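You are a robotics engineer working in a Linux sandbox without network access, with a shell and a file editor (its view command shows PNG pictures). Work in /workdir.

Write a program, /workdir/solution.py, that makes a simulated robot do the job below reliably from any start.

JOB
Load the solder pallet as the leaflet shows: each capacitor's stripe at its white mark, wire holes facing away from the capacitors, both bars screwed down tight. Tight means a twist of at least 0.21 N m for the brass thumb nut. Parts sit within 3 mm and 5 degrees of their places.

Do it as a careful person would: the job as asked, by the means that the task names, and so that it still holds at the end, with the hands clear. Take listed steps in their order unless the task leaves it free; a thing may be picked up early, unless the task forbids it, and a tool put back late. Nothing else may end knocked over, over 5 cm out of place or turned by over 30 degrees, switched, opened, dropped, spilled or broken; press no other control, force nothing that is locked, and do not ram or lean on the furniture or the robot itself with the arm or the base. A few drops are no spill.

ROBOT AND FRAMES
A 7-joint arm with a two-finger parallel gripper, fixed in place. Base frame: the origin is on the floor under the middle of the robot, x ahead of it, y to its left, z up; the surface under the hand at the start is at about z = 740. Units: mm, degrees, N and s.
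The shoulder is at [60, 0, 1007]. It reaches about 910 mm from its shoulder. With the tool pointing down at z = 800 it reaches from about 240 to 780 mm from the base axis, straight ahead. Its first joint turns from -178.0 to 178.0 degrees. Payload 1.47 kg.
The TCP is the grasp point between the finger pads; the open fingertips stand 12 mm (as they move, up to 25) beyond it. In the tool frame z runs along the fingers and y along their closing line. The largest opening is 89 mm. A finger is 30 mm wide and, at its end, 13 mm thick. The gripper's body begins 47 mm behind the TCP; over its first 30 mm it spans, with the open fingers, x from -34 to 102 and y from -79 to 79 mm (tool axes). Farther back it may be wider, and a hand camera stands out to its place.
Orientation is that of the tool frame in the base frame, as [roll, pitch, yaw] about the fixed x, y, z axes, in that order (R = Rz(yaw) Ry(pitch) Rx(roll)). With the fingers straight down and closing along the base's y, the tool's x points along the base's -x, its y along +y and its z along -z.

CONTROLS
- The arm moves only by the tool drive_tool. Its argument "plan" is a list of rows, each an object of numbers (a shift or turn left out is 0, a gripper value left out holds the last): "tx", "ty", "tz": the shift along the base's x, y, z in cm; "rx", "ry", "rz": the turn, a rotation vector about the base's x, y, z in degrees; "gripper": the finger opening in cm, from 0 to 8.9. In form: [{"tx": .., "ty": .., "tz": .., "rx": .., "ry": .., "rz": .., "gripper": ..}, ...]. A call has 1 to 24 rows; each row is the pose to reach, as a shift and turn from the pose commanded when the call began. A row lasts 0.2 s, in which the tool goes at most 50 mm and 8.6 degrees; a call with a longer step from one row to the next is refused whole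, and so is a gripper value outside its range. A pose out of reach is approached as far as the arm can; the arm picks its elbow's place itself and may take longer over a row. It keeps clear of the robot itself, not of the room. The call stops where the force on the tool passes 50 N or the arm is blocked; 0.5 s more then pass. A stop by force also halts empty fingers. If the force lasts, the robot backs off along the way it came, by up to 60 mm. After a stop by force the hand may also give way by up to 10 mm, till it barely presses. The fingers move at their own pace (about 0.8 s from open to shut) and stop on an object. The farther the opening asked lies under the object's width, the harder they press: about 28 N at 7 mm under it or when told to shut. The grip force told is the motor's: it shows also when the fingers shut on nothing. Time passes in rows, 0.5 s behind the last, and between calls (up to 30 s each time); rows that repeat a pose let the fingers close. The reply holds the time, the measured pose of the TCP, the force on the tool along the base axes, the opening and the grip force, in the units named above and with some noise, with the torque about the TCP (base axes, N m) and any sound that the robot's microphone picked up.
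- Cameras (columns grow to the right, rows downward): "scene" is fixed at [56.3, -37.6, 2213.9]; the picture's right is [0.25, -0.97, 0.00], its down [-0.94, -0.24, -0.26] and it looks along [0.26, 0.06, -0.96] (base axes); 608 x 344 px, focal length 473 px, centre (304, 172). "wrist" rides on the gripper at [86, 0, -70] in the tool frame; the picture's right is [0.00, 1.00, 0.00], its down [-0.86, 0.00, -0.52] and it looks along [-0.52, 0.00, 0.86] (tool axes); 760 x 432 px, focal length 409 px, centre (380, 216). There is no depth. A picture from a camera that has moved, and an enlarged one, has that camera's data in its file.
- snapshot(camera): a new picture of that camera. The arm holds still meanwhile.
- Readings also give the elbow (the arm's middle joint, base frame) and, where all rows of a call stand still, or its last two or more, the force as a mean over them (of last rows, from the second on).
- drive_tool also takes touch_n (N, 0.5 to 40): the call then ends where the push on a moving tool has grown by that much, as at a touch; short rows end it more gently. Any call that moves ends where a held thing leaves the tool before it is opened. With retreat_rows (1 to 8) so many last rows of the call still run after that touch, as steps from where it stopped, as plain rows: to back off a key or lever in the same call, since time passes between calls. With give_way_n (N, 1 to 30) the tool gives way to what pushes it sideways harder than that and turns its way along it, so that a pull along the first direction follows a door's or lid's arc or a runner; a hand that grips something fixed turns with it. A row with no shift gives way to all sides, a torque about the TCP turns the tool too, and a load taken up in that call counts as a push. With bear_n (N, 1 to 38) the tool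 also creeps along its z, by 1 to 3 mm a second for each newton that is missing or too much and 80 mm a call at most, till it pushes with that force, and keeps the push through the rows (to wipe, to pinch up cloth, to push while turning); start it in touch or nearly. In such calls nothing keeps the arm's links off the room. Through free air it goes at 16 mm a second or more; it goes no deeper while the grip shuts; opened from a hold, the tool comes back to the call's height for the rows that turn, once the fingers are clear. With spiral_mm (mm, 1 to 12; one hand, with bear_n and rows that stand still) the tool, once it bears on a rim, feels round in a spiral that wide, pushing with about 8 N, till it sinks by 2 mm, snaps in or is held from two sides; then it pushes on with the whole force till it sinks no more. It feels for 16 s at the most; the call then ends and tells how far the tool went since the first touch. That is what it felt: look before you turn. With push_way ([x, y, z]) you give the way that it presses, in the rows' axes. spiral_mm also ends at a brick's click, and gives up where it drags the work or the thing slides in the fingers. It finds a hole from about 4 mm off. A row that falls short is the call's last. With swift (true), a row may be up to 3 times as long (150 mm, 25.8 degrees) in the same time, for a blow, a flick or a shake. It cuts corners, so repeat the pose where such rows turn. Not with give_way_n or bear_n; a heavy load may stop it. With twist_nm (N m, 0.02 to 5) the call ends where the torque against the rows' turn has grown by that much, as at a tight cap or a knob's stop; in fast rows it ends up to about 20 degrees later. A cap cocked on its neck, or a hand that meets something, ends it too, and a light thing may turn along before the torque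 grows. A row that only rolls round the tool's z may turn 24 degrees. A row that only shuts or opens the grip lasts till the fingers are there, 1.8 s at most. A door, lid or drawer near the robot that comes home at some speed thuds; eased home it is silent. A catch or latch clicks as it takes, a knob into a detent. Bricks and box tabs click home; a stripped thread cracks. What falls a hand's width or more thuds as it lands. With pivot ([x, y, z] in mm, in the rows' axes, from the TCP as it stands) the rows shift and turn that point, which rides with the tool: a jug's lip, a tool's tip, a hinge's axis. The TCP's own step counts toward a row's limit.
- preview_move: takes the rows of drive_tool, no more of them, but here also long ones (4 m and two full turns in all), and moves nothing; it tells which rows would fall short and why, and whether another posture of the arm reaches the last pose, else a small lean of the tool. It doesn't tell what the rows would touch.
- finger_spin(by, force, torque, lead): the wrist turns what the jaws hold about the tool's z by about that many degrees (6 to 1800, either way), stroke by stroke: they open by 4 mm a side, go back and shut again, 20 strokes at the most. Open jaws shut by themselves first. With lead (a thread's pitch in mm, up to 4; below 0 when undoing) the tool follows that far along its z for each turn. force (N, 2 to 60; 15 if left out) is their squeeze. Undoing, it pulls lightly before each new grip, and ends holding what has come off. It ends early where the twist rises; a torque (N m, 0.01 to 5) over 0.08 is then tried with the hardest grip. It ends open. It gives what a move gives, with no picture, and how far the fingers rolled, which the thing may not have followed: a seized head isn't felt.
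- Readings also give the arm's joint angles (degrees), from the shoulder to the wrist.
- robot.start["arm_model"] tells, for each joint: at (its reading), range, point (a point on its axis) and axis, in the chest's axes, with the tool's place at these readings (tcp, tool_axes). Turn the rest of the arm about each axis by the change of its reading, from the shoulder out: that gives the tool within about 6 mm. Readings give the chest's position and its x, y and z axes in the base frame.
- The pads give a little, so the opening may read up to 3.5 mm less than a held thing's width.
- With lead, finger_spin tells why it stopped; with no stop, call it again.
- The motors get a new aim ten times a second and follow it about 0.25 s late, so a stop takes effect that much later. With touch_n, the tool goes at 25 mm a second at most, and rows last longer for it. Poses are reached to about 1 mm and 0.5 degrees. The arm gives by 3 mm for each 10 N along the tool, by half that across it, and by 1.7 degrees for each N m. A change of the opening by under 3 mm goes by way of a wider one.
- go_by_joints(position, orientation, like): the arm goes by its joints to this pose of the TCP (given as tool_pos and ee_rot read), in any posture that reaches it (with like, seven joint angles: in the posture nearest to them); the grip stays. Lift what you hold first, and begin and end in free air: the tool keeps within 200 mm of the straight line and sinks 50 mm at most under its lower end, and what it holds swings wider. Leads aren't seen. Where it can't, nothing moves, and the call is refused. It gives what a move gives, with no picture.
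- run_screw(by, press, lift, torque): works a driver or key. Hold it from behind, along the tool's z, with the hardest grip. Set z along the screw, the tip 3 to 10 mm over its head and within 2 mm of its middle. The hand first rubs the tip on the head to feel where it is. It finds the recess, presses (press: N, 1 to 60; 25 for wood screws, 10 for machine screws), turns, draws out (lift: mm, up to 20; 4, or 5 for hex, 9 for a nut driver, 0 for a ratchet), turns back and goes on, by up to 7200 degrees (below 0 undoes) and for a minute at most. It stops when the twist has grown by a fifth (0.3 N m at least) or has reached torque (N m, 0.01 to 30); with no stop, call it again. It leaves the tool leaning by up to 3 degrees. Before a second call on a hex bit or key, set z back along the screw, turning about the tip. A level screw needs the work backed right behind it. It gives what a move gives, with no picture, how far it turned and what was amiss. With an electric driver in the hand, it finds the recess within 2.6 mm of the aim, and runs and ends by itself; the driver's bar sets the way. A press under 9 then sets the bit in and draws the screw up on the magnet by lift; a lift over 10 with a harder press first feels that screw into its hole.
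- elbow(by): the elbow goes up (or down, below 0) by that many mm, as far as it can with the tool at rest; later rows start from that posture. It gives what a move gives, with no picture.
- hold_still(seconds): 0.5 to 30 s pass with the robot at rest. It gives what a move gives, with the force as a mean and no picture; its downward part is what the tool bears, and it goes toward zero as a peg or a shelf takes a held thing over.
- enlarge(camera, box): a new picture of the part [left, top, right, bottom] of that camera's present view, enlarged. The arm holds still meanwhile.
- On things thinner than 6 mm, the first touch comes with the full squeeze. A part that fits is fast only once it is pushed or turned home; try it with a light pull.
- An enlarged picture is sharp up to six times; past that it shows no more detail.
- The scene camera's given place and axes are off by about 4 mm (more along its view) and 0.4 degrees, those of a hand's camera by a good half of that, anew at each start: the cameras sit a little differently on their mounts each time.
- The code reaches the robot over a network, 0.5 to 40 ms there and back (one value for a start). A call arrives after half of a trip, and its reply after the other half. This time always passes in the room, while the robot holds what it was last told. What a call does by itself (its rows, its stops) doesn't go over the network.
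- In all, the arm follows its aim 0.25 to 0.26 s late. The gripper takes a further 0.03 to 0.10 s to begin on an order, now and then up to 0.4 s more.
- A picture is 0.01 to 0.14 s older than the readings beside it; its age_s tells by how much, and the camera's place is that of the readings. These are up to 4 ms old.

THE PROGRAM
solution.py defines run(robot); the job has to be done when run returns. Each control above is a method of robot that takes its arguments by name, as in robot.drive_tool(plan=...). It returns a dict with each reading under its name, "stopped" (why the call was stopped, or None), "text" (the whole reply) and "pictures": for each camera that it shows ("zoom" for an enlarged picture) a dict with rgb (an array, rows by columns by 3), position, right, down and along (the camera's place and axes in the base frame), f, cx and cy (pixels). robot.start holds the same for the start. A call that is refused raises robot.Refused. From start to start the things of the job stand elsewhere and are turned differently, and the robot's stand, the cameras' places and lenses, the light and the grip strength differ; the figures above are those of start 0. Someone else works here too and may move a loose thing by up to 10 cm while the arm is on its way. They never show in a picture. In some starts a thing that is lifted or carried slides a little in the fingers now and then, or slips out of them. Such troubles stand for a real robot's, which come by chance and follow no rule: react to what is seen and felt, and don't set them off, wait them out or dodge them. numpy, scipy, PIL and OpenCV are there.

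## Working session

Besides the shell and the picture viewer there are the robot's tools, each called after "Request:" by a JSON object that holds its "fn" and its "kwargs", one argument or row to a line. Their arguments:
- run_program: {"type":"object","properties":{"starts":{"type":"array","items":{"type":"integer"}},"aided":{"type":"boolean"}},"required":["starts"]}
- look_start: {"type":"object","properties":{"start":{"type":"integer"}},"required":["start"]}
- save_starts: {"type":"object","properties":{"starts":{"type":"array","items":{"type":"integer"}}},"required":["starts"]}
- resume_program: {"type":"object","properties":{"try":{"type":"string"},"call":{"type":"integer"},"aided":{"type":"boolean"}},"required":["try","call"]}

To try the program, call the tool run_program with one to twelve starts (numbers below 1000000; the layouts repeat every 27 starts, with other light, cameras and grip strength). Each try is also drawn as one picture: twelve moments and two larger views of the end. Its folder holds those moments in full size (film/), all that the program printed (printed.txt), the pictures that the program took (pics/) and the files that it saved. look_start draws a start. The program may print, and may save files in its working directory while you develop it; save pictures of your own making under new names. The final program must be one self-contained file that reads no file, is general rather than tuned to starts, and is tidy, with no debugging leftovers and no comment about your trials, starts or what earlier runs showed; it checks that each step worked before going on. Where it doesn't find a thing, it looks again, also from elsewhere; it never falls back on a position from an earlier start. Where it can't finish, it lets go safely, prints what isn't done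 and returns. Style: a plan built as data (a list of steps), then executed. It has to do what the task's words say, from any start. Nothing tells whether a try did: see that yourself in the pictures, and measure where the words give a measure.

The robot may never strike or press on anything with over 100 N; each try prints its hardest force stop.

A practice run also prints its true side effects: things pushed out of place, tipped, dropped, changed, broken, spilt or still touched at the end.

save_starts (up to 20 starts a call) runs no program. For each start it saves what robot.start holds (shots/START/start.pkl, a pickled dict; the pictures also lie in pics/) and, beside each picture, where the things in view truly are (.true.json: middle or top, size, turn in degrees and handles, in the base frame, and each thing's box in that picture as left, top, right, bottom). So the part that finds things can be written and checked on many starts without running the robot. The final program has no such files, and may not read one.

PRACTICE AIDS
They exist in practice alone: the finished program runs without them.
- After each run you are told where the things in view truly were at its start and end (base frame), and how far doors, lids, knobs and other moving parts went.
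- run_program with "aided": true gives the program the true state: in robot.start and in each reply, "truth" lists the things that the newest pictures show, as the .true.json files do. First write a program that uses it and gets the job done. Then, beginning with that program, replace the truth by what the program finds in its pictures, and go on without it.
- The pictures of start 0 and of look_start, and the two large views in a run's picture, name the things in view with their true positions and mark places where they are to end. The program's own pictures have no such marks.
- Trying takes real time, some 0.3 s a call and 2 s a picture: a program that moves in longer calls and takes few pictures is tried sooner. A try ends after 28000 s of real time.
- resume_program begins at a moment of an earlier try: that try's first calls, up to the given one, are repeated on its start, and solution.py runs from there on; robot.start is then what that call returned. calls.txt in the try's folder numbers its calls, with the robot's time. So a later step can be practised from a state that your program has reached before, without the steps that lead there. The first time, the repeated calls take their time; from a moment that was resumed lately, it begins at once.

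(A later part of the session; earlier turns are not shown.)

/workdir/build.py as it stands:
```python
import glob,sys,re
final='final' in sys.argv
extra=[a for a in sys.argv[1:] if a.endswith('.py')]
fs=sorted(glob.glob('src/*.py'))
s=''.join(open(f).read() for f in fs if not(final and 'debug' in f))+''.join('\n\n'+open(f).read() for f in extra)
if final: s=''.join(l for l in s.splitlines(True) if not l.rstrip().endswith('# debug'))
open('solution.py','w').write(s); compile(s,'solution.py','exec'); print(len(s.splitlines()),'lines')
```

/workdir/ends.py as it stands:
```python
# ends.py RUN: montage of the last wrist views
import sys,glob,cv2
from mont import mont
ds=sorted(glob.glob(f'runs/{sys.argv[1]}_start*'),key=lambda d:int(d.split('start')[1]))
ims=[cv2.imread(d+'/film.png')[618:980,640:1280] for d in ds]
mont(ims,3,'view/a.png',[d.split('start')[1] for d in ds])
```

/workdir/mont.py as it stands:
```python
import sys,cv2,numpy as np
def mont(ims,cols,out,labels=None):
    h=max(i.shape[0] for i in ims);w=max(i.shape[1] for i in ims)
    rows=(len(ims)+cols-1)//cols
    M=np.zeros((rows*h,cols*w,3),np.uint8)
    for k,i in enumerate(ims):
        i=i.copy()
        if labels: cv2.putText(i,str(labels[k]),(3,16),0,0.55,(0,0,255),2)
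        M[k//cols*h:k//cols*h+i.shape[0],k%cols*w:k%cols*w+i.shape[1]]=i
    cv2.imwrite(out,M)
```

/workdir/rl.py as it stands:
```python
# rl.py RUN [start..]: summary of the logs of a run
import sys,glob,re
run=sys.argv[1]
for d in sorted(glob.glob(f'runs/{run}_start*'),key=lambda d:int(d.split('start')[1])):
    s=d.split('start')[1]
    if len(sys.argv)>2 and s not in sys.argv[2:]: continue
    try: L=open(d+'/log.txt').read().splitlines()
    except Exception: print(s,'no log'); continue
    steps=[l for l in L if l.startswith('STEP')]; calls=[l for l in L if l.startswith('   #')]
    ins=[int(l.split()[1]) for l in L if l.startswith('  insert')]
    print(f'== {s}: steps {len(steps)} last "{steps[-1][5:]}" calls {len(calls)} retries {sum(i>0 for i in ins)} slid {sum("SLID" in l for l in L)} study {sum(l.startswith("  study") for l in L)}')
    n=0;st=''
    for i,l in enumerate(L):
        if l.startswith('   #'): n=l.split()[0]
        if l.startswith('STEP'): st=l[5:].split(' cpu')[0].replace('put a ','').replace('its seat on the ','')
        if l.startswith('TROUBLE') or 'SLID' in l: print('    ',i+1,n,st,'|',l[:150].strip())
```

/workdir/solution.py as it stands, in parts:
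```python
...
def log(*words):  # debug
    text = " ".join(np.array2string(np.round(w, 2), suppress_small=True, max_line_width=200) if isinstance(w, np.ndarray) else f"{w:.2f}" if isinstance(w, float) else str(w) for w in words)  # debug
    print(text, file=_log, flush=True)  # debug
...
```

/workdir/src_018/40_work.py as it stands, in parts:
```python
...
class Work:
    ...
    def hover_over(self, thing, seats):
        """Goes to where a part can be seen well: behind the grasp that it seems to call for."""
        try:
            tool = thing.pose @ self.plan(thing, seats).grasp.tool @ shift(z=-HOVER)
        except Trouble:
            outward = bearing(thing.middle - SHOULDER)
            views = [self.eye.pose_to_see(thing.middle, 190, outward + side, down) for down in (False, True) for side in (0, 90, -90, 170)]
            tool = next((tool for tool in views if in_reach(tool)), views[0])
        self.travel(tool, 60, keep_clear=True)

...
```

```bash
cd /workdir && export OMP_NUM_THREADS=1 OPENBLAS_NUM_THREADS=1 && python rl.py 030 | cut -c1-150 | sed 's/; the commanded.*//' && cat runs/030_*/printed.txt && python ends.py 030 && grep -h "finger_spin\|proof\|  nut" runs/030_*/log.txt | cut -c1-60,150-330 | tail -20
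```

```text
== 207: steps 27 last "take the hand away cpu 85.92" calls 617 retries 0 slid 0 study 0
== 208: steps 27 last "take the hand away cpu 91.49" calls 690 retries 3 slid 0 study 0
== 209: steps 27 last "take the hand away cpu 99.39" calls 799 retries 4 slid 0 study 1
     189 #115 board on the near right pocket | TROUBLE the arm was stopped in row 12: the held thing left the tool
     809 #529 terminal block on the near right board | TROUBLE the arm was stopped in row 12: the held thing left the tool
     874 #579 terminal block on the near right board | TROUBLE the arm was stopped in row 8: the held thing left the tool
== 210: steps 27 last "take the hand away cpu 81.55" calls 574 retries 1 slid 0 study 0
== 211: steps 27 last "take the hand away cpu 117.36" calls 810 retries 2 slid 2 study 2
     358 #232 black relay on the near left board | TROUBLE the arm was stopped in row 7: the held thing left the tool
     756 #503 terminal block on the far right board | SLID
     873 #583 terminal block on the near right board | SLID
     972 #629 bar on the left posts | TROUBLE the arm was stopped in row 9: the held thing left the tool
     999 #647 bar on the left posts | TROUBLE the arm was stopped in row 8: the held thing left the tool
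== 212: steps 27 last "take the hand away cpu 92.32" calls 590 retries 1 slid 4 study 1
     63 #29 board on the far left pocket | TROUBLE something is in the fingers' way at the board
     245 #143 blue relay on the far right board | SLID
     299 #177 black relay on the near left board | SLID
     569 #345 terminal block on the far right board | TROUBLE the arm was stopped in row 15: the held thing left the tool
     629 #388 terminal block on the far right board | SLID
     824 #494 bar on the right posts | SLID
== 213: steps 27 last "take the hand away cpu 144.48" calls 615 retries 0 slid 0 study 0
     627 #392 terminal block on the near left board | TROUBLE something is in the fingers' way at the terminal block
== 214: steps 27 last "take the hand away cpu 117.24" calls 667 retries 2 slid 1 study 2
     309 #189 black relay on the near left board | TROUBLE the arm was stopped in row 13: the held thing left the tool
     340 #208 black relay on the near left board | SLID
== 215: steps 27 last "take the hand away cpu 111.11" calls 694 retries 1 slid 2 study 2
     169 #101 board on the near right pocket | TROUBLE the fingers did not shut on the board
     543 #347 capacitor on the near right board | TROUBLE the arm was stopped in row 14: the held thing left the tool
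     666 #427 terminal block on the far right board | SLID
     731 #467 terminal block on the near right board | TROUBLE the arm was stopped in row 13: the held thing left the tool
     757 #482 terminal block on the near right board | SLID
     987 #615 thumb nut on the right stud | TROUBLE the arm fell short
== 216: steps 27 last "take the hand away cpu 86.71" calls 625 retries 1 slid 0 study 0
     137 #81 board on the near left pocket | TROUBLE the fingers did not shut on the board
== 217: steps 27 last "take the hand away cpu 93.93" calls 648 retries 1 slid 0 study 1
== 219: steps 27 last "take the hand away cpu 101.23" calls 624 retries 1 slid 1 study 2
     849 #524 bar on the right posts | SLID
   #601 1211.70 finger_spin 0 {'by': 1080, 'force': 15, 'tor] q [  5   3  -6 138   1  39 150]   clock: 1211.7; tool_pos: [476.8, -11.1, 830.5]; ee_rot: [179.9, -0.2, -151.8]; force: [0.1, 0.6, -0.4]; mean force: [-0.23, 0.1, 0.11]; torque: [
   #602 1245.00 finger_spin 0 {'by': 426.0, 'force': 15, 'to q [ -1   2   0 139   0  38 -32] the twist at the wrist rose to the torque asked for  clock: 1245.0; tool_pos: [476.6, -10.9, 830.8]; ee_rot: [179.5, -0.3, 30.5]; force: [0.4, -0.1,
  nut 0.92 [-0.05 -0.05  0.67]
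   #575 949.80 finger_spin 0 {'by': 1080, 'force': 15, 'torq [ 20  12 -10 126   4  43 158]   clock: 949.8; tool_pos: [526.6, 76.8, 832.0]; ee_rot: [179.4, -0.6, -151.2]; force: [0.7, 0.1, 0.5]; mean force: [-0.06, -0.03, -0.04]; torque: [0.0
   #576 1009.20 finger_spin 0 {'by': 1080, 'force': 15, 'tor q [ 22  13 -13 126   6  42 157]   clock: 1009.2; tool_pos: [527.0, 76.9, 828.7]; ee_rot: [179.0, -0.1, -151.9]; force: [0.8, -0.2, 0.4]; mean force: [-0.13, 0.09, -0.15]; torque: [
   #577 1065.80 finger_spin 0 {'by': 416.0, 'force': 15, 'toq [  5  13   4 126   0  42   7] the twist at the wrist rose to the torque asked for  clock: 1065.8; tool_pos: [526.7, 76.9, 828.5]; ee_rot: [-179.5, 0.8, 2.2]; force: [-0.4, 0.7, -0
  nut 0.91 [ 0.05 -0.03  0.84]
   #607 1175.20 finger_spin 0 {'by': 1080, 'force': 15, 'tor.6] q [ 10  12 -17 127   4  42 157]   clock: 1175.2; tool_pos: [525.9, -61.0, 831.0]; ee_rot: [-179.6, -0.4, -167.9]; force: [-0.5, -0.3, -0.6]; mean force: [0.13, 0.12, -0.03]; tor
   #608 1235.10 finger_spin 0 {'by': 1080, 'force': 15, 'tor] q [ 13  13 -20 126   7  43 156]   clock: 1235.1; tool_pos: [526.6, -61.0, 829.5]; ee_rot: [179.8, -1.0, -168.3]; force: [1.3, 1.3, -0.2]; mean force: [-0.24, 0.03, 0.08]; torque: 
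   #609 1281.60 finger_spin 0 {'by': 416.0, 'force': 15, 'to.6] q [ 13  13 -21 126   6  43 152]   clock: 1281.6; tool_pos: [526.2, -61.1, 830.6]; ee_rot: [179.8, -0.7, -164.5]; force: [0.6, -0.2, -0.6]; mean force: [0.02, 0.04, -0.24]; torqu
   #626 1317.40 finger_spin 0 {'by': 120, 'force': 60, 'torq q [ 12  13 -20 127   7  41 143]   clock: 1317.4; tool_pos: [527.2, -60.8, 827.4]; ee_rot: [179.9, -0.1, -155.1]; force: [0.6, -0.8, 0.1]; mean force: [-0.02, 0.05, 0.05]; torque: [
  nut 0.90 [0.13 0.13 0.81]
   #567 957.90 finger_spin 0 {'by': 1080, 'force': 15, 'torqq [ 23   8   0 132   0  39 150]   clock: 957.9; tool_pos: [477.2, 177.9, 829.9]; ee_rot: [-179.6, 0.8, -127.0]; force: [0.0, 0.1, 0.2]; mean force: [0.05, 0.07, 0.03]; torque: [0.02
   #568 1017.20 finger_spin 0 {'by': 1080, 'force': 15, 'tor9] q [ 24   8  -1 132   0  38 150]   clock: 1017.2; tool_pos: [476.3, 177.1, 828.3]; ee_rot: [-179.3, 0.7, -127.1]; force: [0.4, -0.3, -0.9]; mean force: [-0.06, 0.2, 0.03]; torque:
   #569 1050.70 finger_spin 0 {'by': 426.0, 'force': 15, 'toq [  8   9  15 132  -3  38 -36] the twist at the wrist rose to the torque asked for  clock: 1050.7; tool_pos: [476.4, 177.2, 827.8]; ee_rot: [179.6, -0.9, 61.5]; force: [0.9, 0.4, 0
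  nut 0.93 [-0.2  -0.13  0.83]
   #599 1151.00 finger_spin 0 {'by': 1080, 'force': 15, 'tor q [  8   3  -2 138   0  38 150]   clock: 1151.0; tool_pos: [476.9, 39.2, 830.4]; ee_rot: [179.9, 0.1, -144.9]; force: [0.1, -0.3, 0.2]; mean force: [-0.04, 0.0, -0.01]; torque: [-0
   #600 1210.80 finger_spin 0 {'by': 1080, 'force': 15, 'tor q [  8   3  -2 139   0  37 151]   clock: 1210.8; tool_pos: [476.6, 39.4, 827.2]; ee_rot: [-179.4, 0.2, -145.4]; force: [0.6, 0.1, -0.1]; mean force: [0.1, -0.18, 0.11]; torque: [-0
   #601 1244.50 finger_spin 0 {'by': 426.0, 'force': 15, 'to q [  2   3   3 139   0  37 -11] the twist at the wrist rose to the torque asked for  clock: 1244.5; tool_pos: [476.7, 39.3, 826.7]; ee_rot: [179.9, -0.6, 16.3]; force: [0.0, -0.4, 
  nut 0.93 [-0.11 -0.13  0.93]
```

View /workdir/view/a.png

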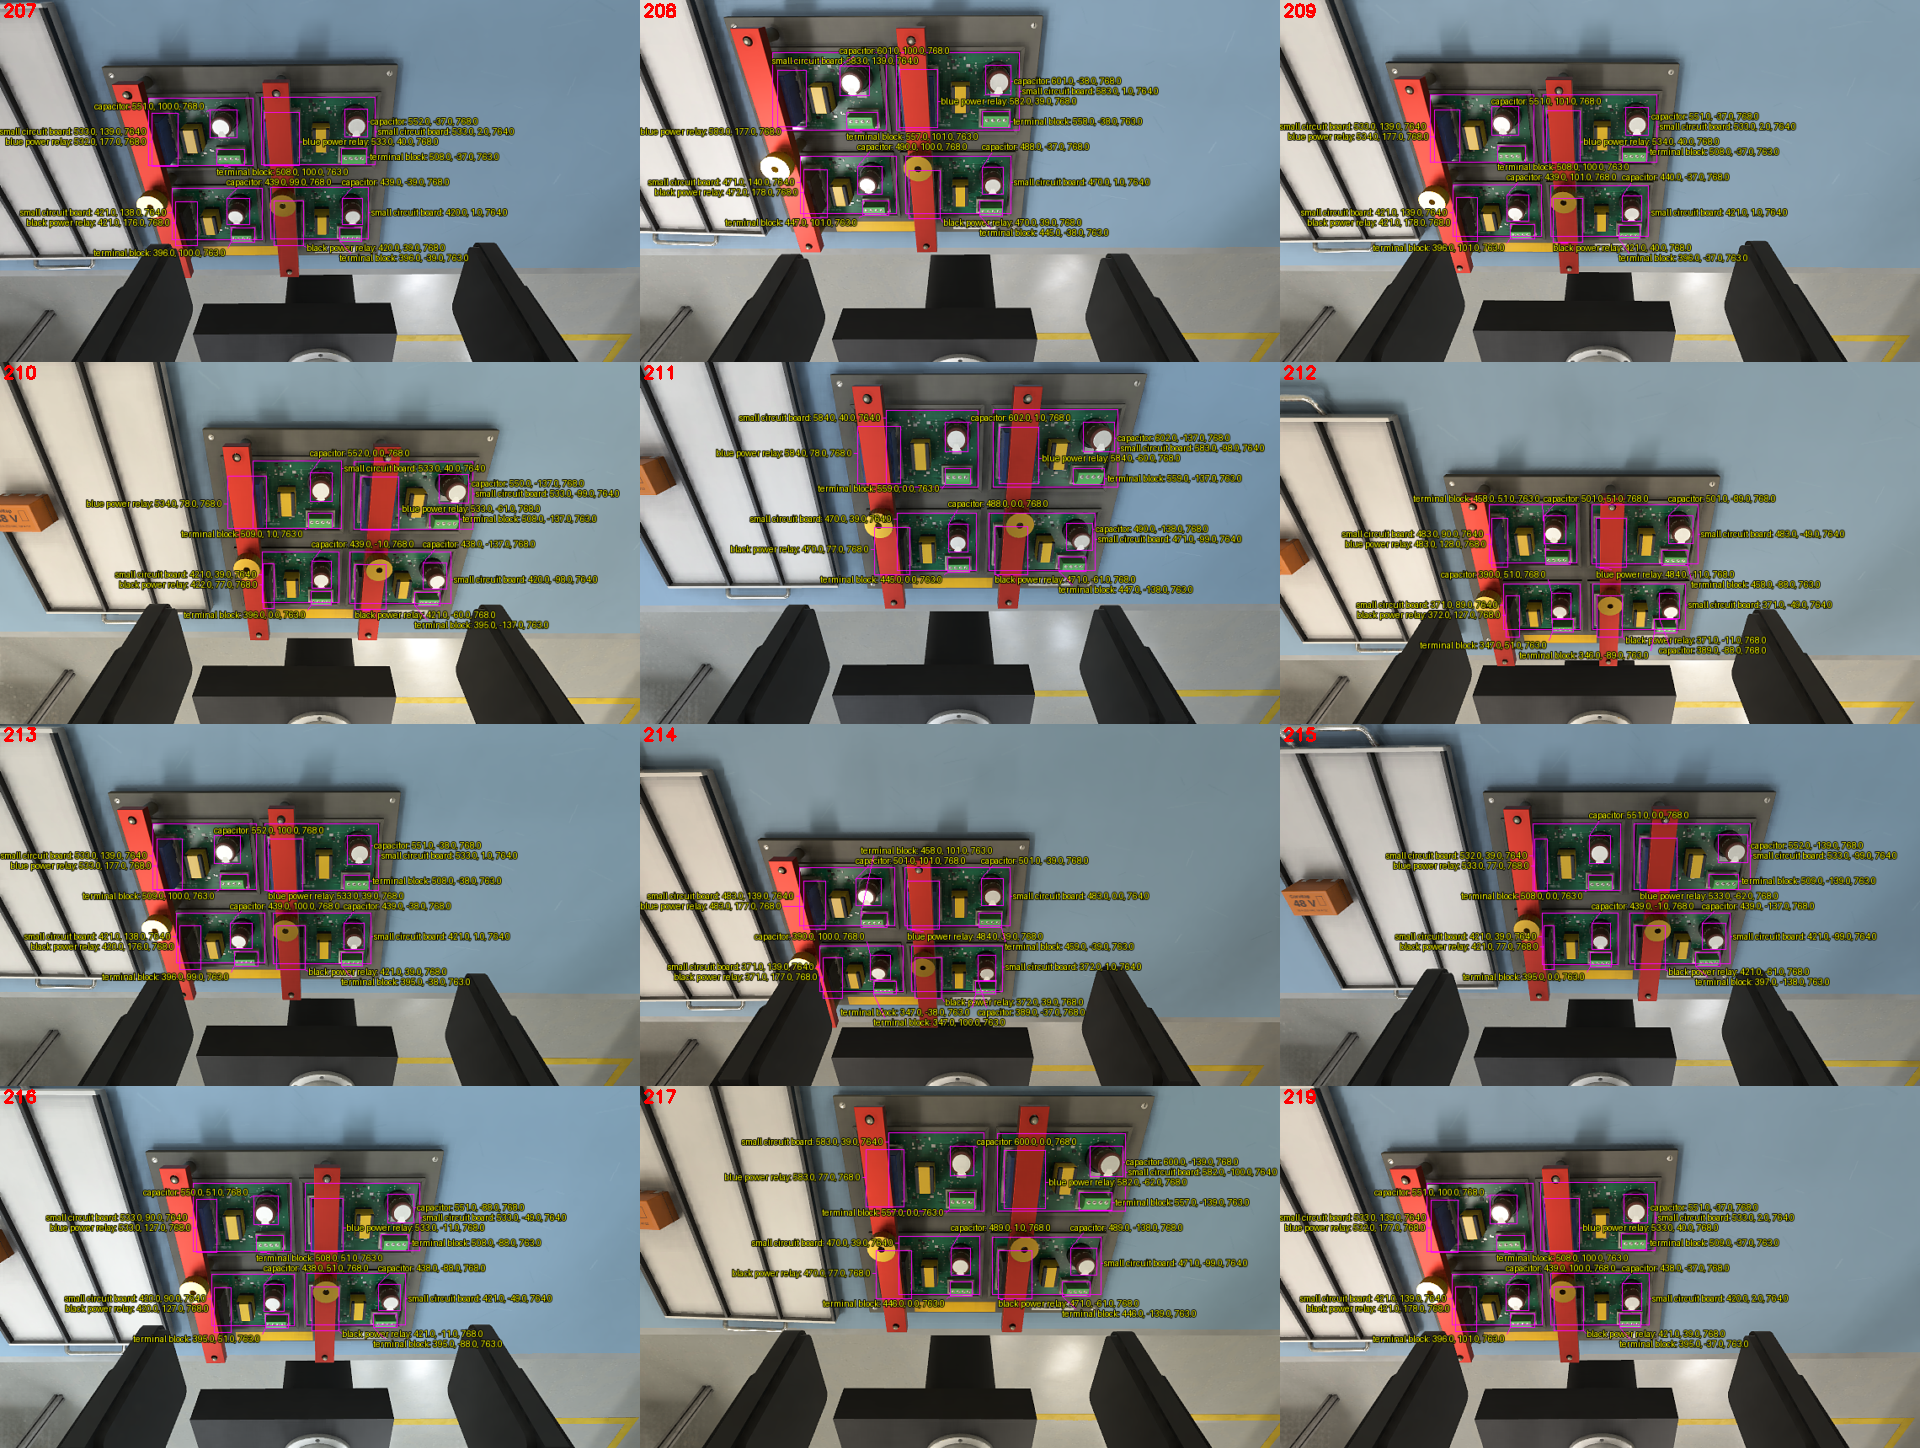

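```bash
cd /workdir && sed -n 972,1000p runs/030_start215/log.txt | cut -c1-230; echo; sed -n 615,640p runs/030_start213/log.txt | cut -c1-200; echo; for d in runs/030_*; do echo $d $(grep -c "rose to the torque" $d/log.txt) $(grep -c "twist.*grew\|torque against" $d/log.txt); done; grep -n "#609" -A22 runs/030_start217/log.txt | cut -c1-210
```

```text
   #609 None enlarge 0  (478.0 76.6 885.7 | -7.5 lean 1.1) gap 41.80 F None q [0]   
  nut 0.93 [0.07 0.15 0.46]
STEP put a thumb nut on the right stud cpu 90.92
  move 1.46 27.40 (702.8 291.7 772.1 | 0.0 lean 0.0) -> (476.2 -60.9 833.7 | 120.1 lean 0.0)
   #610 None preview_move 3  (478.0 76.6 885.7 | -7.5 lean 1.1) gap 41.80 F None q [0]   every row is in reach
  UNREACHED 1 (478.0 76.6 885.7 | -7.5 lean 1.1) (702.8 291.7 928.1 | 0.0 lean 0.0)
   #611 1149.00 drive_tool 12  (700.7 290.4 927.4 | 0.0 lean 0.2) gap 60.00 F [0.4, 0.3, 0.0] q [23 63  5 27 -4 90 25]   
   #612 None enlarge 0  (700.7 290.4 927.4 | 0.0 lean 0.2) gap 60.00 F None q [0]   
  examine thumb nut 0.78 (702.7 292.0 740.0 | 0.0 lean 0.0) free 0.00 (702.7 292.0 739.7 | 0.0 lean 0.4) rival 0.37
  sits the right stud [226.55 352.92 -61.6 ] [-0. -0. -0.]
  move 1.43 27.40 (702.7 292.0 772.1 | 0.0 lean 0.0) -> (476.2 -60.9 833.7 | 120.1 lean 0.0)
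   #613 None preview_move 2  (700.7 290.4 927.4 | 0.0 lean 0.2) gap 60.00 F None q [0]   every row is in reach
  UNREACHED 2 (700.7 290.4 927.4 | 0.0 lean 0.2) (702.7 292.0 787.4 | 0.0 lean 0.0)
   #614 1151.90 drive_tool 2  (699.2 290.4 935.7 | 0.0 lean 0.4) gap 60.00 F [-0.4, 0.2, -0.5] q [24 65  5 21 -4 94 25]   
   #615 1153.20 drive_tool 11  (699.0 290.1 938.6 | 0.0 lean 0.5) gap 34.90 F [0.5, 0.2, -0.1] q [24 65  5 20 -4 94 25]   
TROUBLE the arm fell short
   #616 1154.10 drive_tool 3  (697.1 289.2 946.8 | 0.0 lean 0.5) gap 34.90 F [-0.7, -0.7, 0.2] q [23 64  5 22 -4 94 25]   
   #617 1156.70 drive_tool 8  (442.4 172.7 1019.4 | 0.0 lean 0.6) gap 34.90 F [0.1, -0.7, 0.3] q [ 24 -12   0 121   0  70  24]   
   #618 1157.90 go_by_joints 0 {'position': [442.43381513064804, 173.62136114147262, 1020.0], 'like': [24.417602575175113, -11.146137423634116, -0.0, 120.05111524883819, -7.668706930689819e-15, 71.09502217477733, 6.361109362933758
   #619 1161.80 drive_tool 14  (630.5 293.8 965.3 | -35.4 lean 31.3) gap 88.60 F [-0.1, 0.0, 0.3] q [ 37  26  -1  89 -34  59  88]   
   #620 None snapshot 0  (630.5 293.8 965.3 | -35.4 lean 31.3) gap 88.60 F None q [0]   
   #621 1167.00 drive_tool 23  (657.4 236.8 966.0 | 84.3 lean 31.0) gap 88.60 F [-0.5, 0.0, -0.3] q [-17  31  39  90  12  54 -75]   
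   #622 None snapshot 0  (657.4 236.8 966.0 | 84.3 lean 31.0) gap 88.60 F None q [0]   
  follow True 0.87 [0.52 0.51] 0.06
  follow False 0.90 [0.34 0.28] -0.02
  move 1.69 27.40 (702.7 292.0 772.1 | 45.0 lean 0.0) -> (476.2 -60.9 833.7 | -44.9 lean 0.0)
   #623 None preview_move 3  (657.4 236.8 966.0 | 84.3 lean 31.0) gap 88.60 F None q [0]   every row is in reach
   #624 1170.20 elbow 0 {'by': 300} (657.7 236.3 965.0 | 84.2 lean 31.0) gap 88.60 F [0.9, -0.5, 0.0] q [-10  29  29  89  19  55 -79]   
   #625 1173.10 drive_tool 12  (703.2 292.1 832.8 | 45.2 lean 0.1) gap 59.90 F [0.5, 0.1, 0.1] q [ 22  60   6  47  -5  73 -19]   

  examine terminal block 0.74 (508.0 -38.2 752.6 | -90.5 lean 0.0) free 0.04 (507.5 -38.0 753.3 | -90.2 lean 1.9) rival 0.54
  sits the far right board [ 0.24 -0.17  0.  ] [-0.    0.   -0.54]
STEP put a terminal block on the near left board cpu 67.80
  move 12.90 14 (329.8 254.9 773.3 | 42.3 lean 0.0) -> (480.0 -189.8 773.3 | 0.0 lean 0.0)
   #388 639.50 elbow 0 {'by': 300} (508.8 -37.6 846.9 | 90.1 lean 0.3) gap 21.90 F [0.0, 0.8, -0.2] q [  41   10  -47  130   10   44 -102]   
   #389 643.00 drive_tool 13  (329.7 254.2 832.0 | 42.1 lean 0.2) gap 60.00 F [0.1, 0.2, 0.6] q [ 60  -6 -17 148  -2  38   3]   
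   #390 None enlarge 0  (329.7 254.2 832.0 | 42.1 lean 0.2) gap 60.00 F None q [0]   
  examine terminal block 0.76 (337.5 261.5 740.0 | 42.6 lean 0.0) free 0.00 (337.5 261.5 740.2 | 42.6 lean 0.5) rival 0.45
  sits the near left board [-58.12 161.95 -12.6 ] [  0.    -0.   132.48]
  move 12.65 14 (330.2 254.8 773.3 | 42.6 lean 0.0) -> (480.0 -189.8 773.3 | 0.0 lean 0.0)
   #391 646.60 drive_tool 8  (330.2 254.9 789.2 | 42.6 lean 0.3) gap 21.90 F [0.1, 0.1, 0.0] q [ 60   2 -16 149   0  29   1]   
   #392 647.80 drive_tool 4 {'touch_n': 6} (329.9 255.1 783.7 | 42.6 lean 0.4) gap 21.90 F [-0.8, -1.1, 0.4] q [ 60   3 -16 149   1  28   0] stopped in row 3: the force on the tool changed by as much 
TROUBLE something is in the fingers' way at the terminal block
   #393 648.80 drive_tool 2  (330.0 255.4 821.7 | 42.6 lean 0.3) gap 21.90 F [-0.1, 0.6, -0.2] q [ 60  -4 -16 148  -2  35   3]   
   #394 652.10 drive_tool 14  (302.1 271.7 965.8 | -16.7 lean 31.1) gap 89.00 F [-0.5, 0.0, 0.6] q [ 51 -26  12 147 -31  56  96]   
   #395 None snapshot 0  (302.1 271.7 965.8 | -16.7 lean 31.1) gap 89.00 F None q [0]   
   #396 657.30 drive_tool 23  (346.1 225.5 965.2 | 103.3 lean 31.2) gap 89.00 F [0.9, 0.3, -0.4] q [ 88 -51 -59 148 -17  52 -58]   
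   #397 None snapshot 0  (346.1 225.5 965.2 | 103.3 lean 31.2) gap 89.00 F None q [0]   
  follow True 0.71 [0.36 0.18] 0.07
  FOLLOW 0.71 (array([0.39483459, 0.21578202]), np.float64(0.10290237266959582))
  follow False 0.80 [1.86 0.05] -0.02
  move 1.54 14 (324.4 468.9 773.3 | 68.7 lean 0.0) -> (395.7 99.6 785.9 | -89.9 lean 0.0)
   #398 667.20 elbow 0 {'by': 300} (346.2 225.5 965.9 | 103.4 lean 31.2) gap 89.00 F [-0.3, 0.2, -1.1] q [ 54 -29 -30 147  21  52 -88]   
   #399 670.10 drive_tool 12  (324.3 468.3 832.2 | 68.6 lean 0.3) gap 60.00 F [0.1, 0.2, 0.4] q [ 67  22  -7 111   3  47 -10]   
   #400 None enlarge 0  (324.3 468.3 832.2 | 68.6 lean 0.3) gap 60.00 F None q [0]   
  examine terminal block 0.80 (325.1 468.6 740.0 | 68.6 lean 0.0) free 0.01 (325.2 468.8 740.4 | 68.6 lean 0.5) rival 0.52

runs/030_start207 2 0
runs/030_start208 2 4
runs/030_start209 2 0
runs/030_start210 2 3
runs/030_start211 2 0
runs/030_start212 2 0
runs/030_start213 2 0
runs/030_start214 2 0
runs/030_start215 1 4
runs/030_start216 2 0
runs/030_start217 1 4
runs/030_start219 2 0
967:   #609 1281.60 finger_spin 0 {'by': 416.0, 'force': 15, 'torque': 0.3, 'lead': 1.0} (526.2 -61.1 830.6 | -164.5 lean 0.7) gap 41.50 F [0.6, -0.2, -0.6] q [ 13  13 -21 126   6  43 152]   clock: 1281.6; tool
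968-   #610 1286.90 drive_tool 24  (527.7 -60.6 827.5 | -7.6 lean 0.4) gap 41.50 F [-0.6, 0.2, -0.5] q [ -4  12  -3 127   1  41  -1]   
969-   #611 1288.20 drive_tool 2  (527.7 -61.2 826.4 | -7.6 lean 0.3) gap 27.70 F [0.0, -2.3, 0.5] q [ -4  12  -3 127   1  41  -1]   
970-   #612 1289.20 drive_tool 24 {'twist_nm': 0.25} (527.7 -61.2 826.4 | -8.3 lean 0.2) gap 27.70 F [-0.4, 0.0, 0.5] q [ -4  12  -3 127   1  41   0] stopped in row 2: the torque grew by the amount asked; the c
971-   #613 1290.30 drive_tool 2  (527.7 -61.2 826.4 | -8.3 lean 0.2) gap 36.00 F [0.2, 0.5, -1.2] q [ -4  12  -3 127   1  41   0]   
972-   #614 1291.60 drive_tool 4  (527.7 -61.2 826.4 | -7.5 lean 0.2) gap 36.00 F [0.2, -1.1, -1.1] q [ -4  12  -3 127   1  41  -1]   
973-   #615 1292.70 drive_tool 2  (527.7 -61.2 826.4 | -7.4 lean 0.2) gap 27.40 F [-0.3, 0.6, -0.1] q [ -4  12  -3 127   1  41  -1]   
974-   #616 1293.70 drive_tool 24 {'twist_nm': 0.25} (527.8 -61.2 826.4 | -8.6 lean 0.2) gap 27.40 F [-0.3, 0.2, 0.9] q [ -4  12  -3 127   1  41   0] stopped in row 3: the torque grew by the amount asked; the c
975-   #617 1295.00 drive_tool 2  (527.7 -61.2 826.4 | -8.6 lean 0.2) gap 35.70 F [0.3, 0.2, 0.1] q [ -4  12  -3 127   1  41   0]   
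976-   #618 1296.40 drive_tool 4  (527.8 -61.2 827.1 | -7.3 lean 0.1) gap 35.90 F [-0.2, 0.2, 0.0] q [ -4  12  -3 127   1  41  -1]   
977-   #619 1297.50 drive_tool 2  (527.8 -61.2 827.1 | -7.3 lean 0.2) gap 27.60 F [-0.1, -0.1, 0.1] q [ -4  12  -3 127   1  41  -1]   
978-   #620 1298.40 drive_tool 24 {'twist_nm': 0.25} (527.8 -61.2 827.1 | -7.9 lean 0.1) gap 27.60 F [-0.4, 0.4, -1.2] q [ -4  12  -3 127   1  41   0] stopped in row 2: the torque grew by the amount asked; the 
979-   #621 1299.90 drive_tool 2  (527.8 -61.2 827.1 | -7.6 lean 0.1) gap 36.00 F [-1.3, -0.5, 0.0] q [ -4  12  -3 127   1  41  -1]   
980-   #622 1301.20 drive_tool 4  (526.9 -61.5 827.4 | -7.6 lean 0.1) gap 36.00 F [-0.2, 0.1, 0.0] q [ -4  12  -3 127   1  41  -1]   
981-   #623 1302.50 drive_tool 2  (527.0 -61.0 827.4 | -7.5 lean 0.2) gap 27.70 F [0.4, 2.0, -0.5] q [ -4  12  -3 127   1  41  -1]   
982-   #624 1306.60 drive_tool 24 {'twist_nm': 0.25} (526.7 -60.9 827.3 | -35.3 lean 0.2) gap 27.40 F [-0.6, -0.5, 0.0] q [ -1  12  -6 127   2  41  27] stopped in row 15: the torque grew by the amount asked; th
983-   #625 1307.70 drive_tool 2  (526.7 -60.9 827.3 | -35.2 lean 0.2) gap 35.60 F [0.4, -0.3, 0.5] q [ -1  12  -6 127   2  41  26]   
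984-   #626 1317.40 finger_spin 0 {'by': 120, 'force': 60, 'torque': 0.3, 'lead': 1.0} (527.2 -60.8 827.4 | -155.1 lean 0.1) gap 41.70 F [0.6, -0.8, 0.1] q [ 12  13 -20 127   7  41 143]   clock: 1317.4; tool_po
985-   #627 1319.30 drive_tool 7  (527.5 -61.3 887.0 | -155.1 lean 0.1) gap 41.70 F [0.3, 0.1, 0.2] q [ 13   6 -21 124   3  51 145]   
986-   #628 None snapshot 0  (527.5 -61.3 887.0 | -155.1 lean 0.1) gap 41.70 F None q [0]   
987-  carrier 0.81 [-0.1  -0.15] -0.11
988-   #629 None enlarge 0  (527.5 -61.3 887.0 | -155.1 lean 0.1) gap 41.70 F None q [0]   
989-  nut 0.90 [0.13 0.13 0.81]
```

```bash
cd /workdir && cat src/46_work.py src/50_plan.py
```

```text
# ---------------------------------------------------------------- putting parts in their places

NUT_WIDTH, THREAD_START, PITCH = 27.4, 6.6, 1.0
TIGHTENING_NM, PROOF_NM = 0.3, 0.25
PLAY_MM, PLAY_DEGREES = 2.2, 3.2  # how far off a part may be seen to sit
MOST_MOVES = 30  # for one place


class Place:
    """Where a part belongs: at an offset on the board in another place, or on the pallet; rim is its depth."""

    def __init__(self, name, kind, carrier, offset, rim):
        self.name, self.kind, self.carrier, self.offset, self.rim = name, kind, carrier, offset, rim
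        self.thing = None


class Work(Hand):
    """The steps of the job."""

    def carrier_of(self, place):
        """The shape and pose of what the place is on."""
        return (BOARDS.shape, place.carrier.thing.pose) if place.carrier else (PALLET, self.scene.fixtures[PALLET])

    def seats_of(self, place):
        """The poses in which a part is right in its place."""
        seat = self.carrier_of(place)[1] @ shift(*place.offset)
        period = 30 if place.kind is NUTS else place.kind.period or 360
        return [seat @ turn("z", angle) for angle in range(0, 360, period)]

    def nearest_seat(self, place, pose):
        return min(self.seats_of(place), key=lambda seat: norm(turn_between(seat, pose)))

    def sight_carrier(self, place):
        """Measures the board or pallet anew from here, so that the camera's errors cancel."""
        def fitted():
            shape, pose = self.carrier_of(place)
            bodies = self.scene.bodies(self.arm.tool[:3, 3], place.carrier and place.carrier.thing)
            return fit_nearby(shape, pose, picture, [body for body in bodies if body[0] is not PALLET])

        picture = self.eye.look()
        edges, seen = fitted()
        log("  carrier", edges, (seen - self.carrier_of(place)[1])[:2, 3], turn_between(self.carrier_of(place)[1], seen)[2])  # debug
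        if edges < CLEAR or norm(seen - self.carrier_of(place)[1]) > 3:
            self.scene.follow(PALLET, [picture])
            edges, seen = best_of([(edges, seen), fitted()])
            log("  CARRIER", edges, (seen - self.carrier_of(place)[1])[:2, 3], turn_between(self.carrier_of(place)[1], seen)[2])  # debug
        if place.carrier:
            board = place.carrier.thing
            board.pose = seen if edges >= FIRM else board.pose
            board.seated = edges >= FIRM and self.misfit(board, place.carrier) < 2.5
            if not board.seated:
                raise Trouble(f"the board is not in {place.carrier.name}")
        elif edges >= FIRM:
            self.scene.shift_fixture(PALLET, seen)

    def press_home(self, place, seat, with_spiral):
        """Lowers the held part from above its seat, feeling for the bottom; gives how high it stays."""
        arm, over_rim = self.arm, shift(z=place.rim + 1.5) @ seat @ inverse(self.hold.pose)

        def height():
            return (arm.tool @ self.hold.pose)[2, 3] - seat[2, 3]

        arm.move(shift(z=10) @ over_rim, rest=1)
        if not arm.feel(over_rim[:3, 3] - arm.tool[:3, 3], 6, 4):
            arm.settle(over_rim)
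            arm.feel(-(height() + 4) * UP, 5, 1.0)
        for force in (8, 12):
            if 0.7 < height() < place.rim - 0.8:
                arm.feel(-(height() + 5) * UP, force, 1.0)
        if with_spiral and abs(height() - place.rim) < 2:
            arm.drive([arm.tool] * 3, bear_n=9, spiral_mm=3)
        return height()

    def insert(self, place, seat):
        """Brings the held part into its place, and lets go of it there."""
        thing = self.hold.thing
        self.travel(shift(z=place.rim + 14) @ seat @ inverse(self.hold.pose))
        for attempt in range(6):
            self.check_hold(seat)
            self.sight_carrier(place)
            seat = self.nearest_seat(place, seat)
            if lean_of(seat @ inverse(self.hold.pose)) < 168:
                raise Trouble(f"the {thing.kind.name} has turned in the fingers")
            height = self.press_home(place, seat, with_spiral=attempt >= 2)
            log("  insert", attempt, "height", height, (self.arm.tool @ self.hold.pose - seat)[:2, 3], turn_between(seat, self.arm.tool @ self.hold.pose))  # debug
            if height < (2.8 if place.kind is NUTS else 1.5) and self.holds():  # the thread holds a nut that has sunk
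                self.let_go()
                thing.pose = seat
                return
            self.arm.move(shift(z=place.rim + 12 - height) @ self.arm.tool)
        raise Trouble(f"the {thing.kind.name} does not go into its place")

    def misfit(self, thing, place):
        """How far a part is from its place, as a share of what may pass."""
        seat = self.nearest_seat(place, thing.pose)
        miss, twist = thing.pose[:3, 3] - seat[:3, 3], turn_between(seat, thing.pose) * [1, 1, place.kind is not NUTS]
        log("  sits", place.name, miss, twist)  # debug
        return max(norm(miss) / PLAY_MM, norm(twist) / PLAY_DEGREES)

    def sits_in(self, thing, place):
        """Whether the part under the hand is in its place; if it seems a little off, the place is measured anew."""
        misfit = self.misfit(thing, place)
        if 1 < misfit < 5:
            self.sight_carrier(place)
            misfit = self.misfit(thing, place)
        return misfit <= 1

    def choose(self, kind):
        """The loose part of a kind to try next: first any that lies on the pallet, then the nearest plain one."""
        pallet = self.scene.fixtures[PALLET]
        self.seek(kind, sum(thing.seated for thing in self.scene.of_kind(kind)) + 1, pallet[:3, 3])
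        loose = [thing for thing in self.scene.of_kind(kind) if not thing.seated]
        return min(loose, default=None, key=lambda thing: (
            3 * thing.failures - thing.sure * (2 + 10 * is_over(PALLET, pallet, thing.middle))
            + (lean_of(thing.pose) > 3) + norm(thing.middle - pallet[:3, 3]) / 2000))

    def advance(self, thing, place):
        """Makes one move towards having a part in its place; tells whether it is seen to be there."""
        self.approach(thing, self.seats_of(place))
        if self.sits_in(thing, place):
            return True
        seats = self.seats_of(place)
        move = self.best_move(thing, seats)
        self.pick_up(thing, move.grasp)
        if not any(move.goal is seat for seat in seats):
            self.set_down(move.goal)
            return False
        self.insert(place, move.goal)
        self.examine(thing)
        return self.sits_in(thing, place)

    def fill(self, place):
        """Sees to it that a part is right in its place, whatever comes between."""
        thing, upset = place.thing if place.thing in self.scene.things else None, None
        if thing:
            thing.seated = False
        for _ in range(MOST_MOVES):
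            try:
                if upset is not None:
                    self.recover(upset)
                    thing = upset = None
                if place.carrier and not place.carrier.thing.seated:
                    self.fill(place.carrier)
                thing = thing or self.choose(place.kind)
                if thing is None:
                    break
                if self.advance(thing, place):
                    thing.seated, place.thing = True, thing
                    return
            except Trouble as trouble:
                log("TROUBLE", trouble)  # debug
                upset = thing.middle if thing else self.arm.tool[:3, 3]
                if thing:
                    thing.failures += 1
        raise Defeat(f"no {place.kind.name} could be put on {place.name}")

    def inspect(self, places):
        for place in places:
            self.fill(place)

    def spin_nut(self, angle, force):
        """Turns the nut between the fingers by so much, or till it turns hard; tells whether it came tight."""
        while angle > 20:
            reply = self.arm.call("finger_spin", by=min(angle, 1080), force=force, torque=TIGHTENING_NM, lead=PITCH)
            if reply["stopped"]:
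                return "torque asked for" in reply["stopped"]
            angle -= max(reply.get("fingers rolled", 0), 180)
        return False

    def withstands_stroke(self, tool):
        """Turns the nut slowly from a tool pose, with the hardest grip; tells whether it withstood the proof twist."""
        arm = self.arm
        arm.move(tool)
        arm.set_gap(0)
        stopped = arm.drive([arm.tool @ turn("z", angle) for angle in range(2, 49, 2)], twist_nm=PROOF_NM)
        arm.set_gap(NUT_WIDTH + SPARE_OPENING)
        return "torque" in (stopped or "")

    def turn_nut(self, thing, height):
        """Turns a nut down its stud by a height, or till it is tight; tells whether it came tight."""
        position = thing.pose[:3, 3] + (7 + fingertip(NUT_WIDTH)) * UP
        tool = tool_pose(position, bearing(outward(position)))
        self.take(thing, Grasp(inverse(thing.pose) @ tool, inverse(thing.pose) @ tool, NUT_WIDTH, 0))
        tight = self.spin_nut(360 * height / PITCH, 15)
        if not tight:  # weak fingers slip on a nut that is down before they feel the rise
            tight = sum(self.withstands_stroke(shift(z=-height) @ tool) for _ in range(4)) >= 2
            self.spin_nut(120, 60)
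        self.arm.move(shift(z=HOVER) @ self.arm.tool, step=20)
        return tight

    def height_on_stud(self, place):
        """How far the nut under the hand stands above its bar."""
        thing, shape = place.thing, NUTS.shape
        picture = self.eye.look_closely(carry(thing.pose, shape.vertices), 14)
        others, lowest = self.scene.bodies(thing.middle, thing), shift(z=-THREAD_START) @ self.seats_of(place)[0]
        poses = [refine(shape, shift(z=z) @ lowest, [picture], (0.3, 0.3, 3, 0, 0, 0), reach=1.5, others=others)
                 for z in range(0, 8, 2)]
        edges, pose = best_of((edge_agreement(shape, pose, [picture], others), pose) for pose in poses)
        log("  nut", edges, (pose - lowest)[:3, 3])  # debug
        if edges < FIRM:
            raise Trouble("the thumb nut is not to be seen on its stud")
        thing.pose = pose
        return pose[2, 3] - lowest[2, 3]

    def tighten(self, place):
        """Turns a thumb nut down till it is tight, and sees that it stands on its bar."""
        height = THREAD_START
        for _ in range(6):
            try:
                tight = self.turn_nut(place.thing, max(height, 0.8))
                self.sight_carrier(place)
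                height = self.height_on_stud(place)
                if tight and height < 2:
                    return
            except Trouble as trouble:
                log("TROUBLE", trouble)  # debug
                self.look_around(place.thing.middle)
        raise Defeat("the thumb nut does not come tight on its bar")


# ---------------------------------------------------------------- the plan

Step = namedtuple("Step", "words action arguments")


def make_plan():
    """The steps in the leaflet's order."""
    names = ("far left", "far right", "near left", "near right")
    boards = [Place(f"the {name} pocket", BOARDS, None, (x, y, PLATE), 3.7) for name, (x, y) in zip(names, POCKETS)]
    fittings = (([BLUE_RELAYS, BLUE_RELAYS, BLACK_RELAYS, BLACK_RELAYS], RELAY_SEAT, 6.9),
                ([CAPACITORS] * 4, CAPACITOR_SEAT, 6.6),
                ([TERMINALS] * 4, TERMINAL_SEAT, 6.0))
    parts = [Place(f"the {name} board", kind, board, (*seat, BOARD), rim)
             for kinds, seat, rim in fittings for name, kind, board in zip(names, kinds, boards)]
    rows, nut_level = list(zip(("left", "right"), POST_ROWS)), POST + BAR + THREAD_START
    bars = [Place(f"the {side} posts", BARS, None, (x, 0, POST), STUD - POST) for side, x in rows]
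    nuts = [Place(f"the {side} stud", NUTS, None, (x, 0, nut_level), STUD - nut_level) for side, x in rows]

    def filling(place):
        return Step(f"put a {place.kind.name} on {place.name}", Work.fill, (place,))

    def tightening(place):
        return Step(f"screw down the nut on {place.name}", Work.tighten, (place,))

    return [Step("find the pallet", Work.find_pallet, ()),
            Step("find the parts", Work.survey, ()),
            *map(filling, boards + parts),
            Step("check the parts on the boards", Work.inspect, (parts,)),
            *map(filling, bars),
            *(step(nut) for nut in nuts for step in (filling, tightening)),
            Step("check the parts beside the bars", Work.inspect, (parts[4:],)),
            Step("take the hand away", Work.withdraw, ())]


def run(robot):
    work, steps = Work(robot), make_plan()
    try:
        while steps:
            log("STEP", steps[0].words, "cpu", _time.process_time())  # debug
            steps[0].action(work, *steps[0].arguments)
            steps.pop(0)
    except Exception as reason:
        import traceback; log("FAILED", traceback.format_exc())  # debug
        print(f"Stopped: {reason}.")
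        print("Not done: " + "; ".join(step.words for step in steps) + ".")
        try:
            work.withdraw()
        except Trouble as trouble:
            print(f"The hand is not clear: {trouble}.")
```

```bash
cd /workdir && cp -r src src_030 && python build.py final && python chk.py; grep -n "log(\|brief(\|debug\|_time\|pickle\|open(\|truth\|traceback" solution.py; grep -n "#" solution.py | grep -v "# ----" | cut -c1-170; awk 'length>120' solution.py | wc -l; sed -n 1,40p solution.py
```

```text
2117 lines
unused local matched slide
unused local thing misses
unused local near stripe_in
unused local middle find_fixture
unused local spot fit
unused local ranking detect
unused local spots update
unused local turns follow
unused local laid fit_leaning
unused local extra moves_to
unused local level ways_between
unused local pallet overview
unused local side overview
unused local pivot fit_in_hand
unused local seat seats_of
unused local trouble fill
unused local trouble tighten
unused local nut_level make_plan
unused {'run'}
unused methods set()
704:    slope = gaussian_filter1d(np.log(light + 0.2 * picture.grey.mean()), 4, order=1, mode="wrap")
232:STRIPE_WIDTH = 49  # degrees
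378:# count: how many there are. colour, blob: the patch (and its radius) that gives one away from afar.
379:# period: the turn after which it looks the same, 0 if round. rests: how it can lie, upright first.
380:# grips: (the closing line's bearing in its own frame, or None for its z; the width there); middle: of the grip.
381:# likes: the turns after which it looks nearly the same.
407:# Hue, saturation and brightness of each colour, as (none, full, full, none); the pallet's brightness is 1.
714:SURE, AMID_CLUTTER, LIKELY, FAINT = 0.45, 0.38, 0.27, 0.14  # of a score
715:CLEAR, FIRM = 0.75, 0.52  # of the edges' agreement
716:BORDER = 18.0  # the table round its mat
723:        self.seated = self.studied = self.laid = False  # laid: set down on its side on purpose
724:        self.failures, self.tried = 0, []  # the tool poses from which it was to be taken
797:        self.mat = None  # the outline of as much of the table's mat as has been seen
798:        self.mirages = []  # kinds and places of what turned out to be nothing
1279:DETOUR, AWKWARD = 5.0, 17.0  # the cost of setting a part down on the way; a cost at which a second detour pays
1280:MARGINS = ((0, 9.0), (1.5, 4.0), (3, 1.5), (5, 0.5), (8, 0.0))  # free room round the hand, and its cost
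1282:# Families of grasps: the hand's slants in the pads' plane and its tilts across it, the fingertips' depths and offsets.
1287:Grasp = namedtuple("Grasp", "tool entry width cost")  # the tool in the part's frame: holding it, and before shutting
1456:RIGHTINGS = ((0, []), (40, [(300, 600)]), (80, [(450, 450)]))  # a cost, and the radii at which the hand is righted
1458:Hold = namedtuple("Hold", "thing pose width")  # the part's pose in the tool's frame
1510:        if self.hold and self.scene.inland(here) < 75:  # a part is not carried along the table's edge
1539:PLAIN_STRIPE = 0.2  # of its contrast
1689:HOVER = 60.0  # this far behind a grasp, the part lies in the middle of the picture
1690:GLARE = 0.7  # a held part is known for what it is, so its colours count for little
1862:PLAY_MM, PLAY_DEGREES = 2.2, 3.2  # how far off a part may be seen to sit
1863:MOST_MOVES = 30  # for one place
1940:            if height < (2.8 if place.kind is NUTS else 1.5) and self.holds():  # the thread holds a nut that has sunk
2037:        if not tight:  # weak fingers slip on a nut that is down before they feel the rise
0
"""Loads the solder pallet: boards, relays, capacitors, terminal blocks, bars and thumb nuts.

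Every thing is found by matching a model of its edges and colours with pictures of the wrist
camera. Poses are 4 x 4 matrices in the base frame; lengths are in mm and angles in degrees.
"""
from collections import namedtuple
from contextlib import suppress
from functools import lru_cache
from itertools import product

import cv2
import numpy as np
from scipy.ndimage import gaussian_filter1d
from scipy.optimize import least_squares
from scipy.spatial import ConvexHull
from scipy.spatial.transform import Rotation

TABLE_Z = 740.0
SHOULDER = np.array([60.0, 0.0, 1007.0])
UP = np.array([0.0, 0.0, 1.0])


class Trouble(Exception):
    """A move did not work out; the message tells what was seen or felt."""


class Defeat(Exception):
    """A step cannot be done, whatever is tried."""


# ---------------------------------------------------------------- poses

def shift(x=0.0, y=0.0, z=0.0):
    pose = np.eye(4)
    pose[:3, 3] = x, y, z
    return pose


def spin(vector):
    """The pose that turns by a rotation vector."""
```

```bash
cd /workdir && python - <<'E'
import re
s=open('src/46_work.py').read()
s=s.replace('''except Trouble as trouble:
                log("TROUBLE", trouble)  # debug''','''except Trouble:
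                log("TROUBLE", __import__("sys").exc_info()[1])  # debug''')
open('src/46_work.py','w').write(s)
E
python build.py final && python chk.py | grep -i trouble; grep -n "as trouble" solution.py; cp solution.py final_031.py; md5sum solution.py
```

```text
2117 lines
2116:        except Trouble as trouble:
0b33b0c0a0fc9ce864a3bef333769c60  solution.py
```

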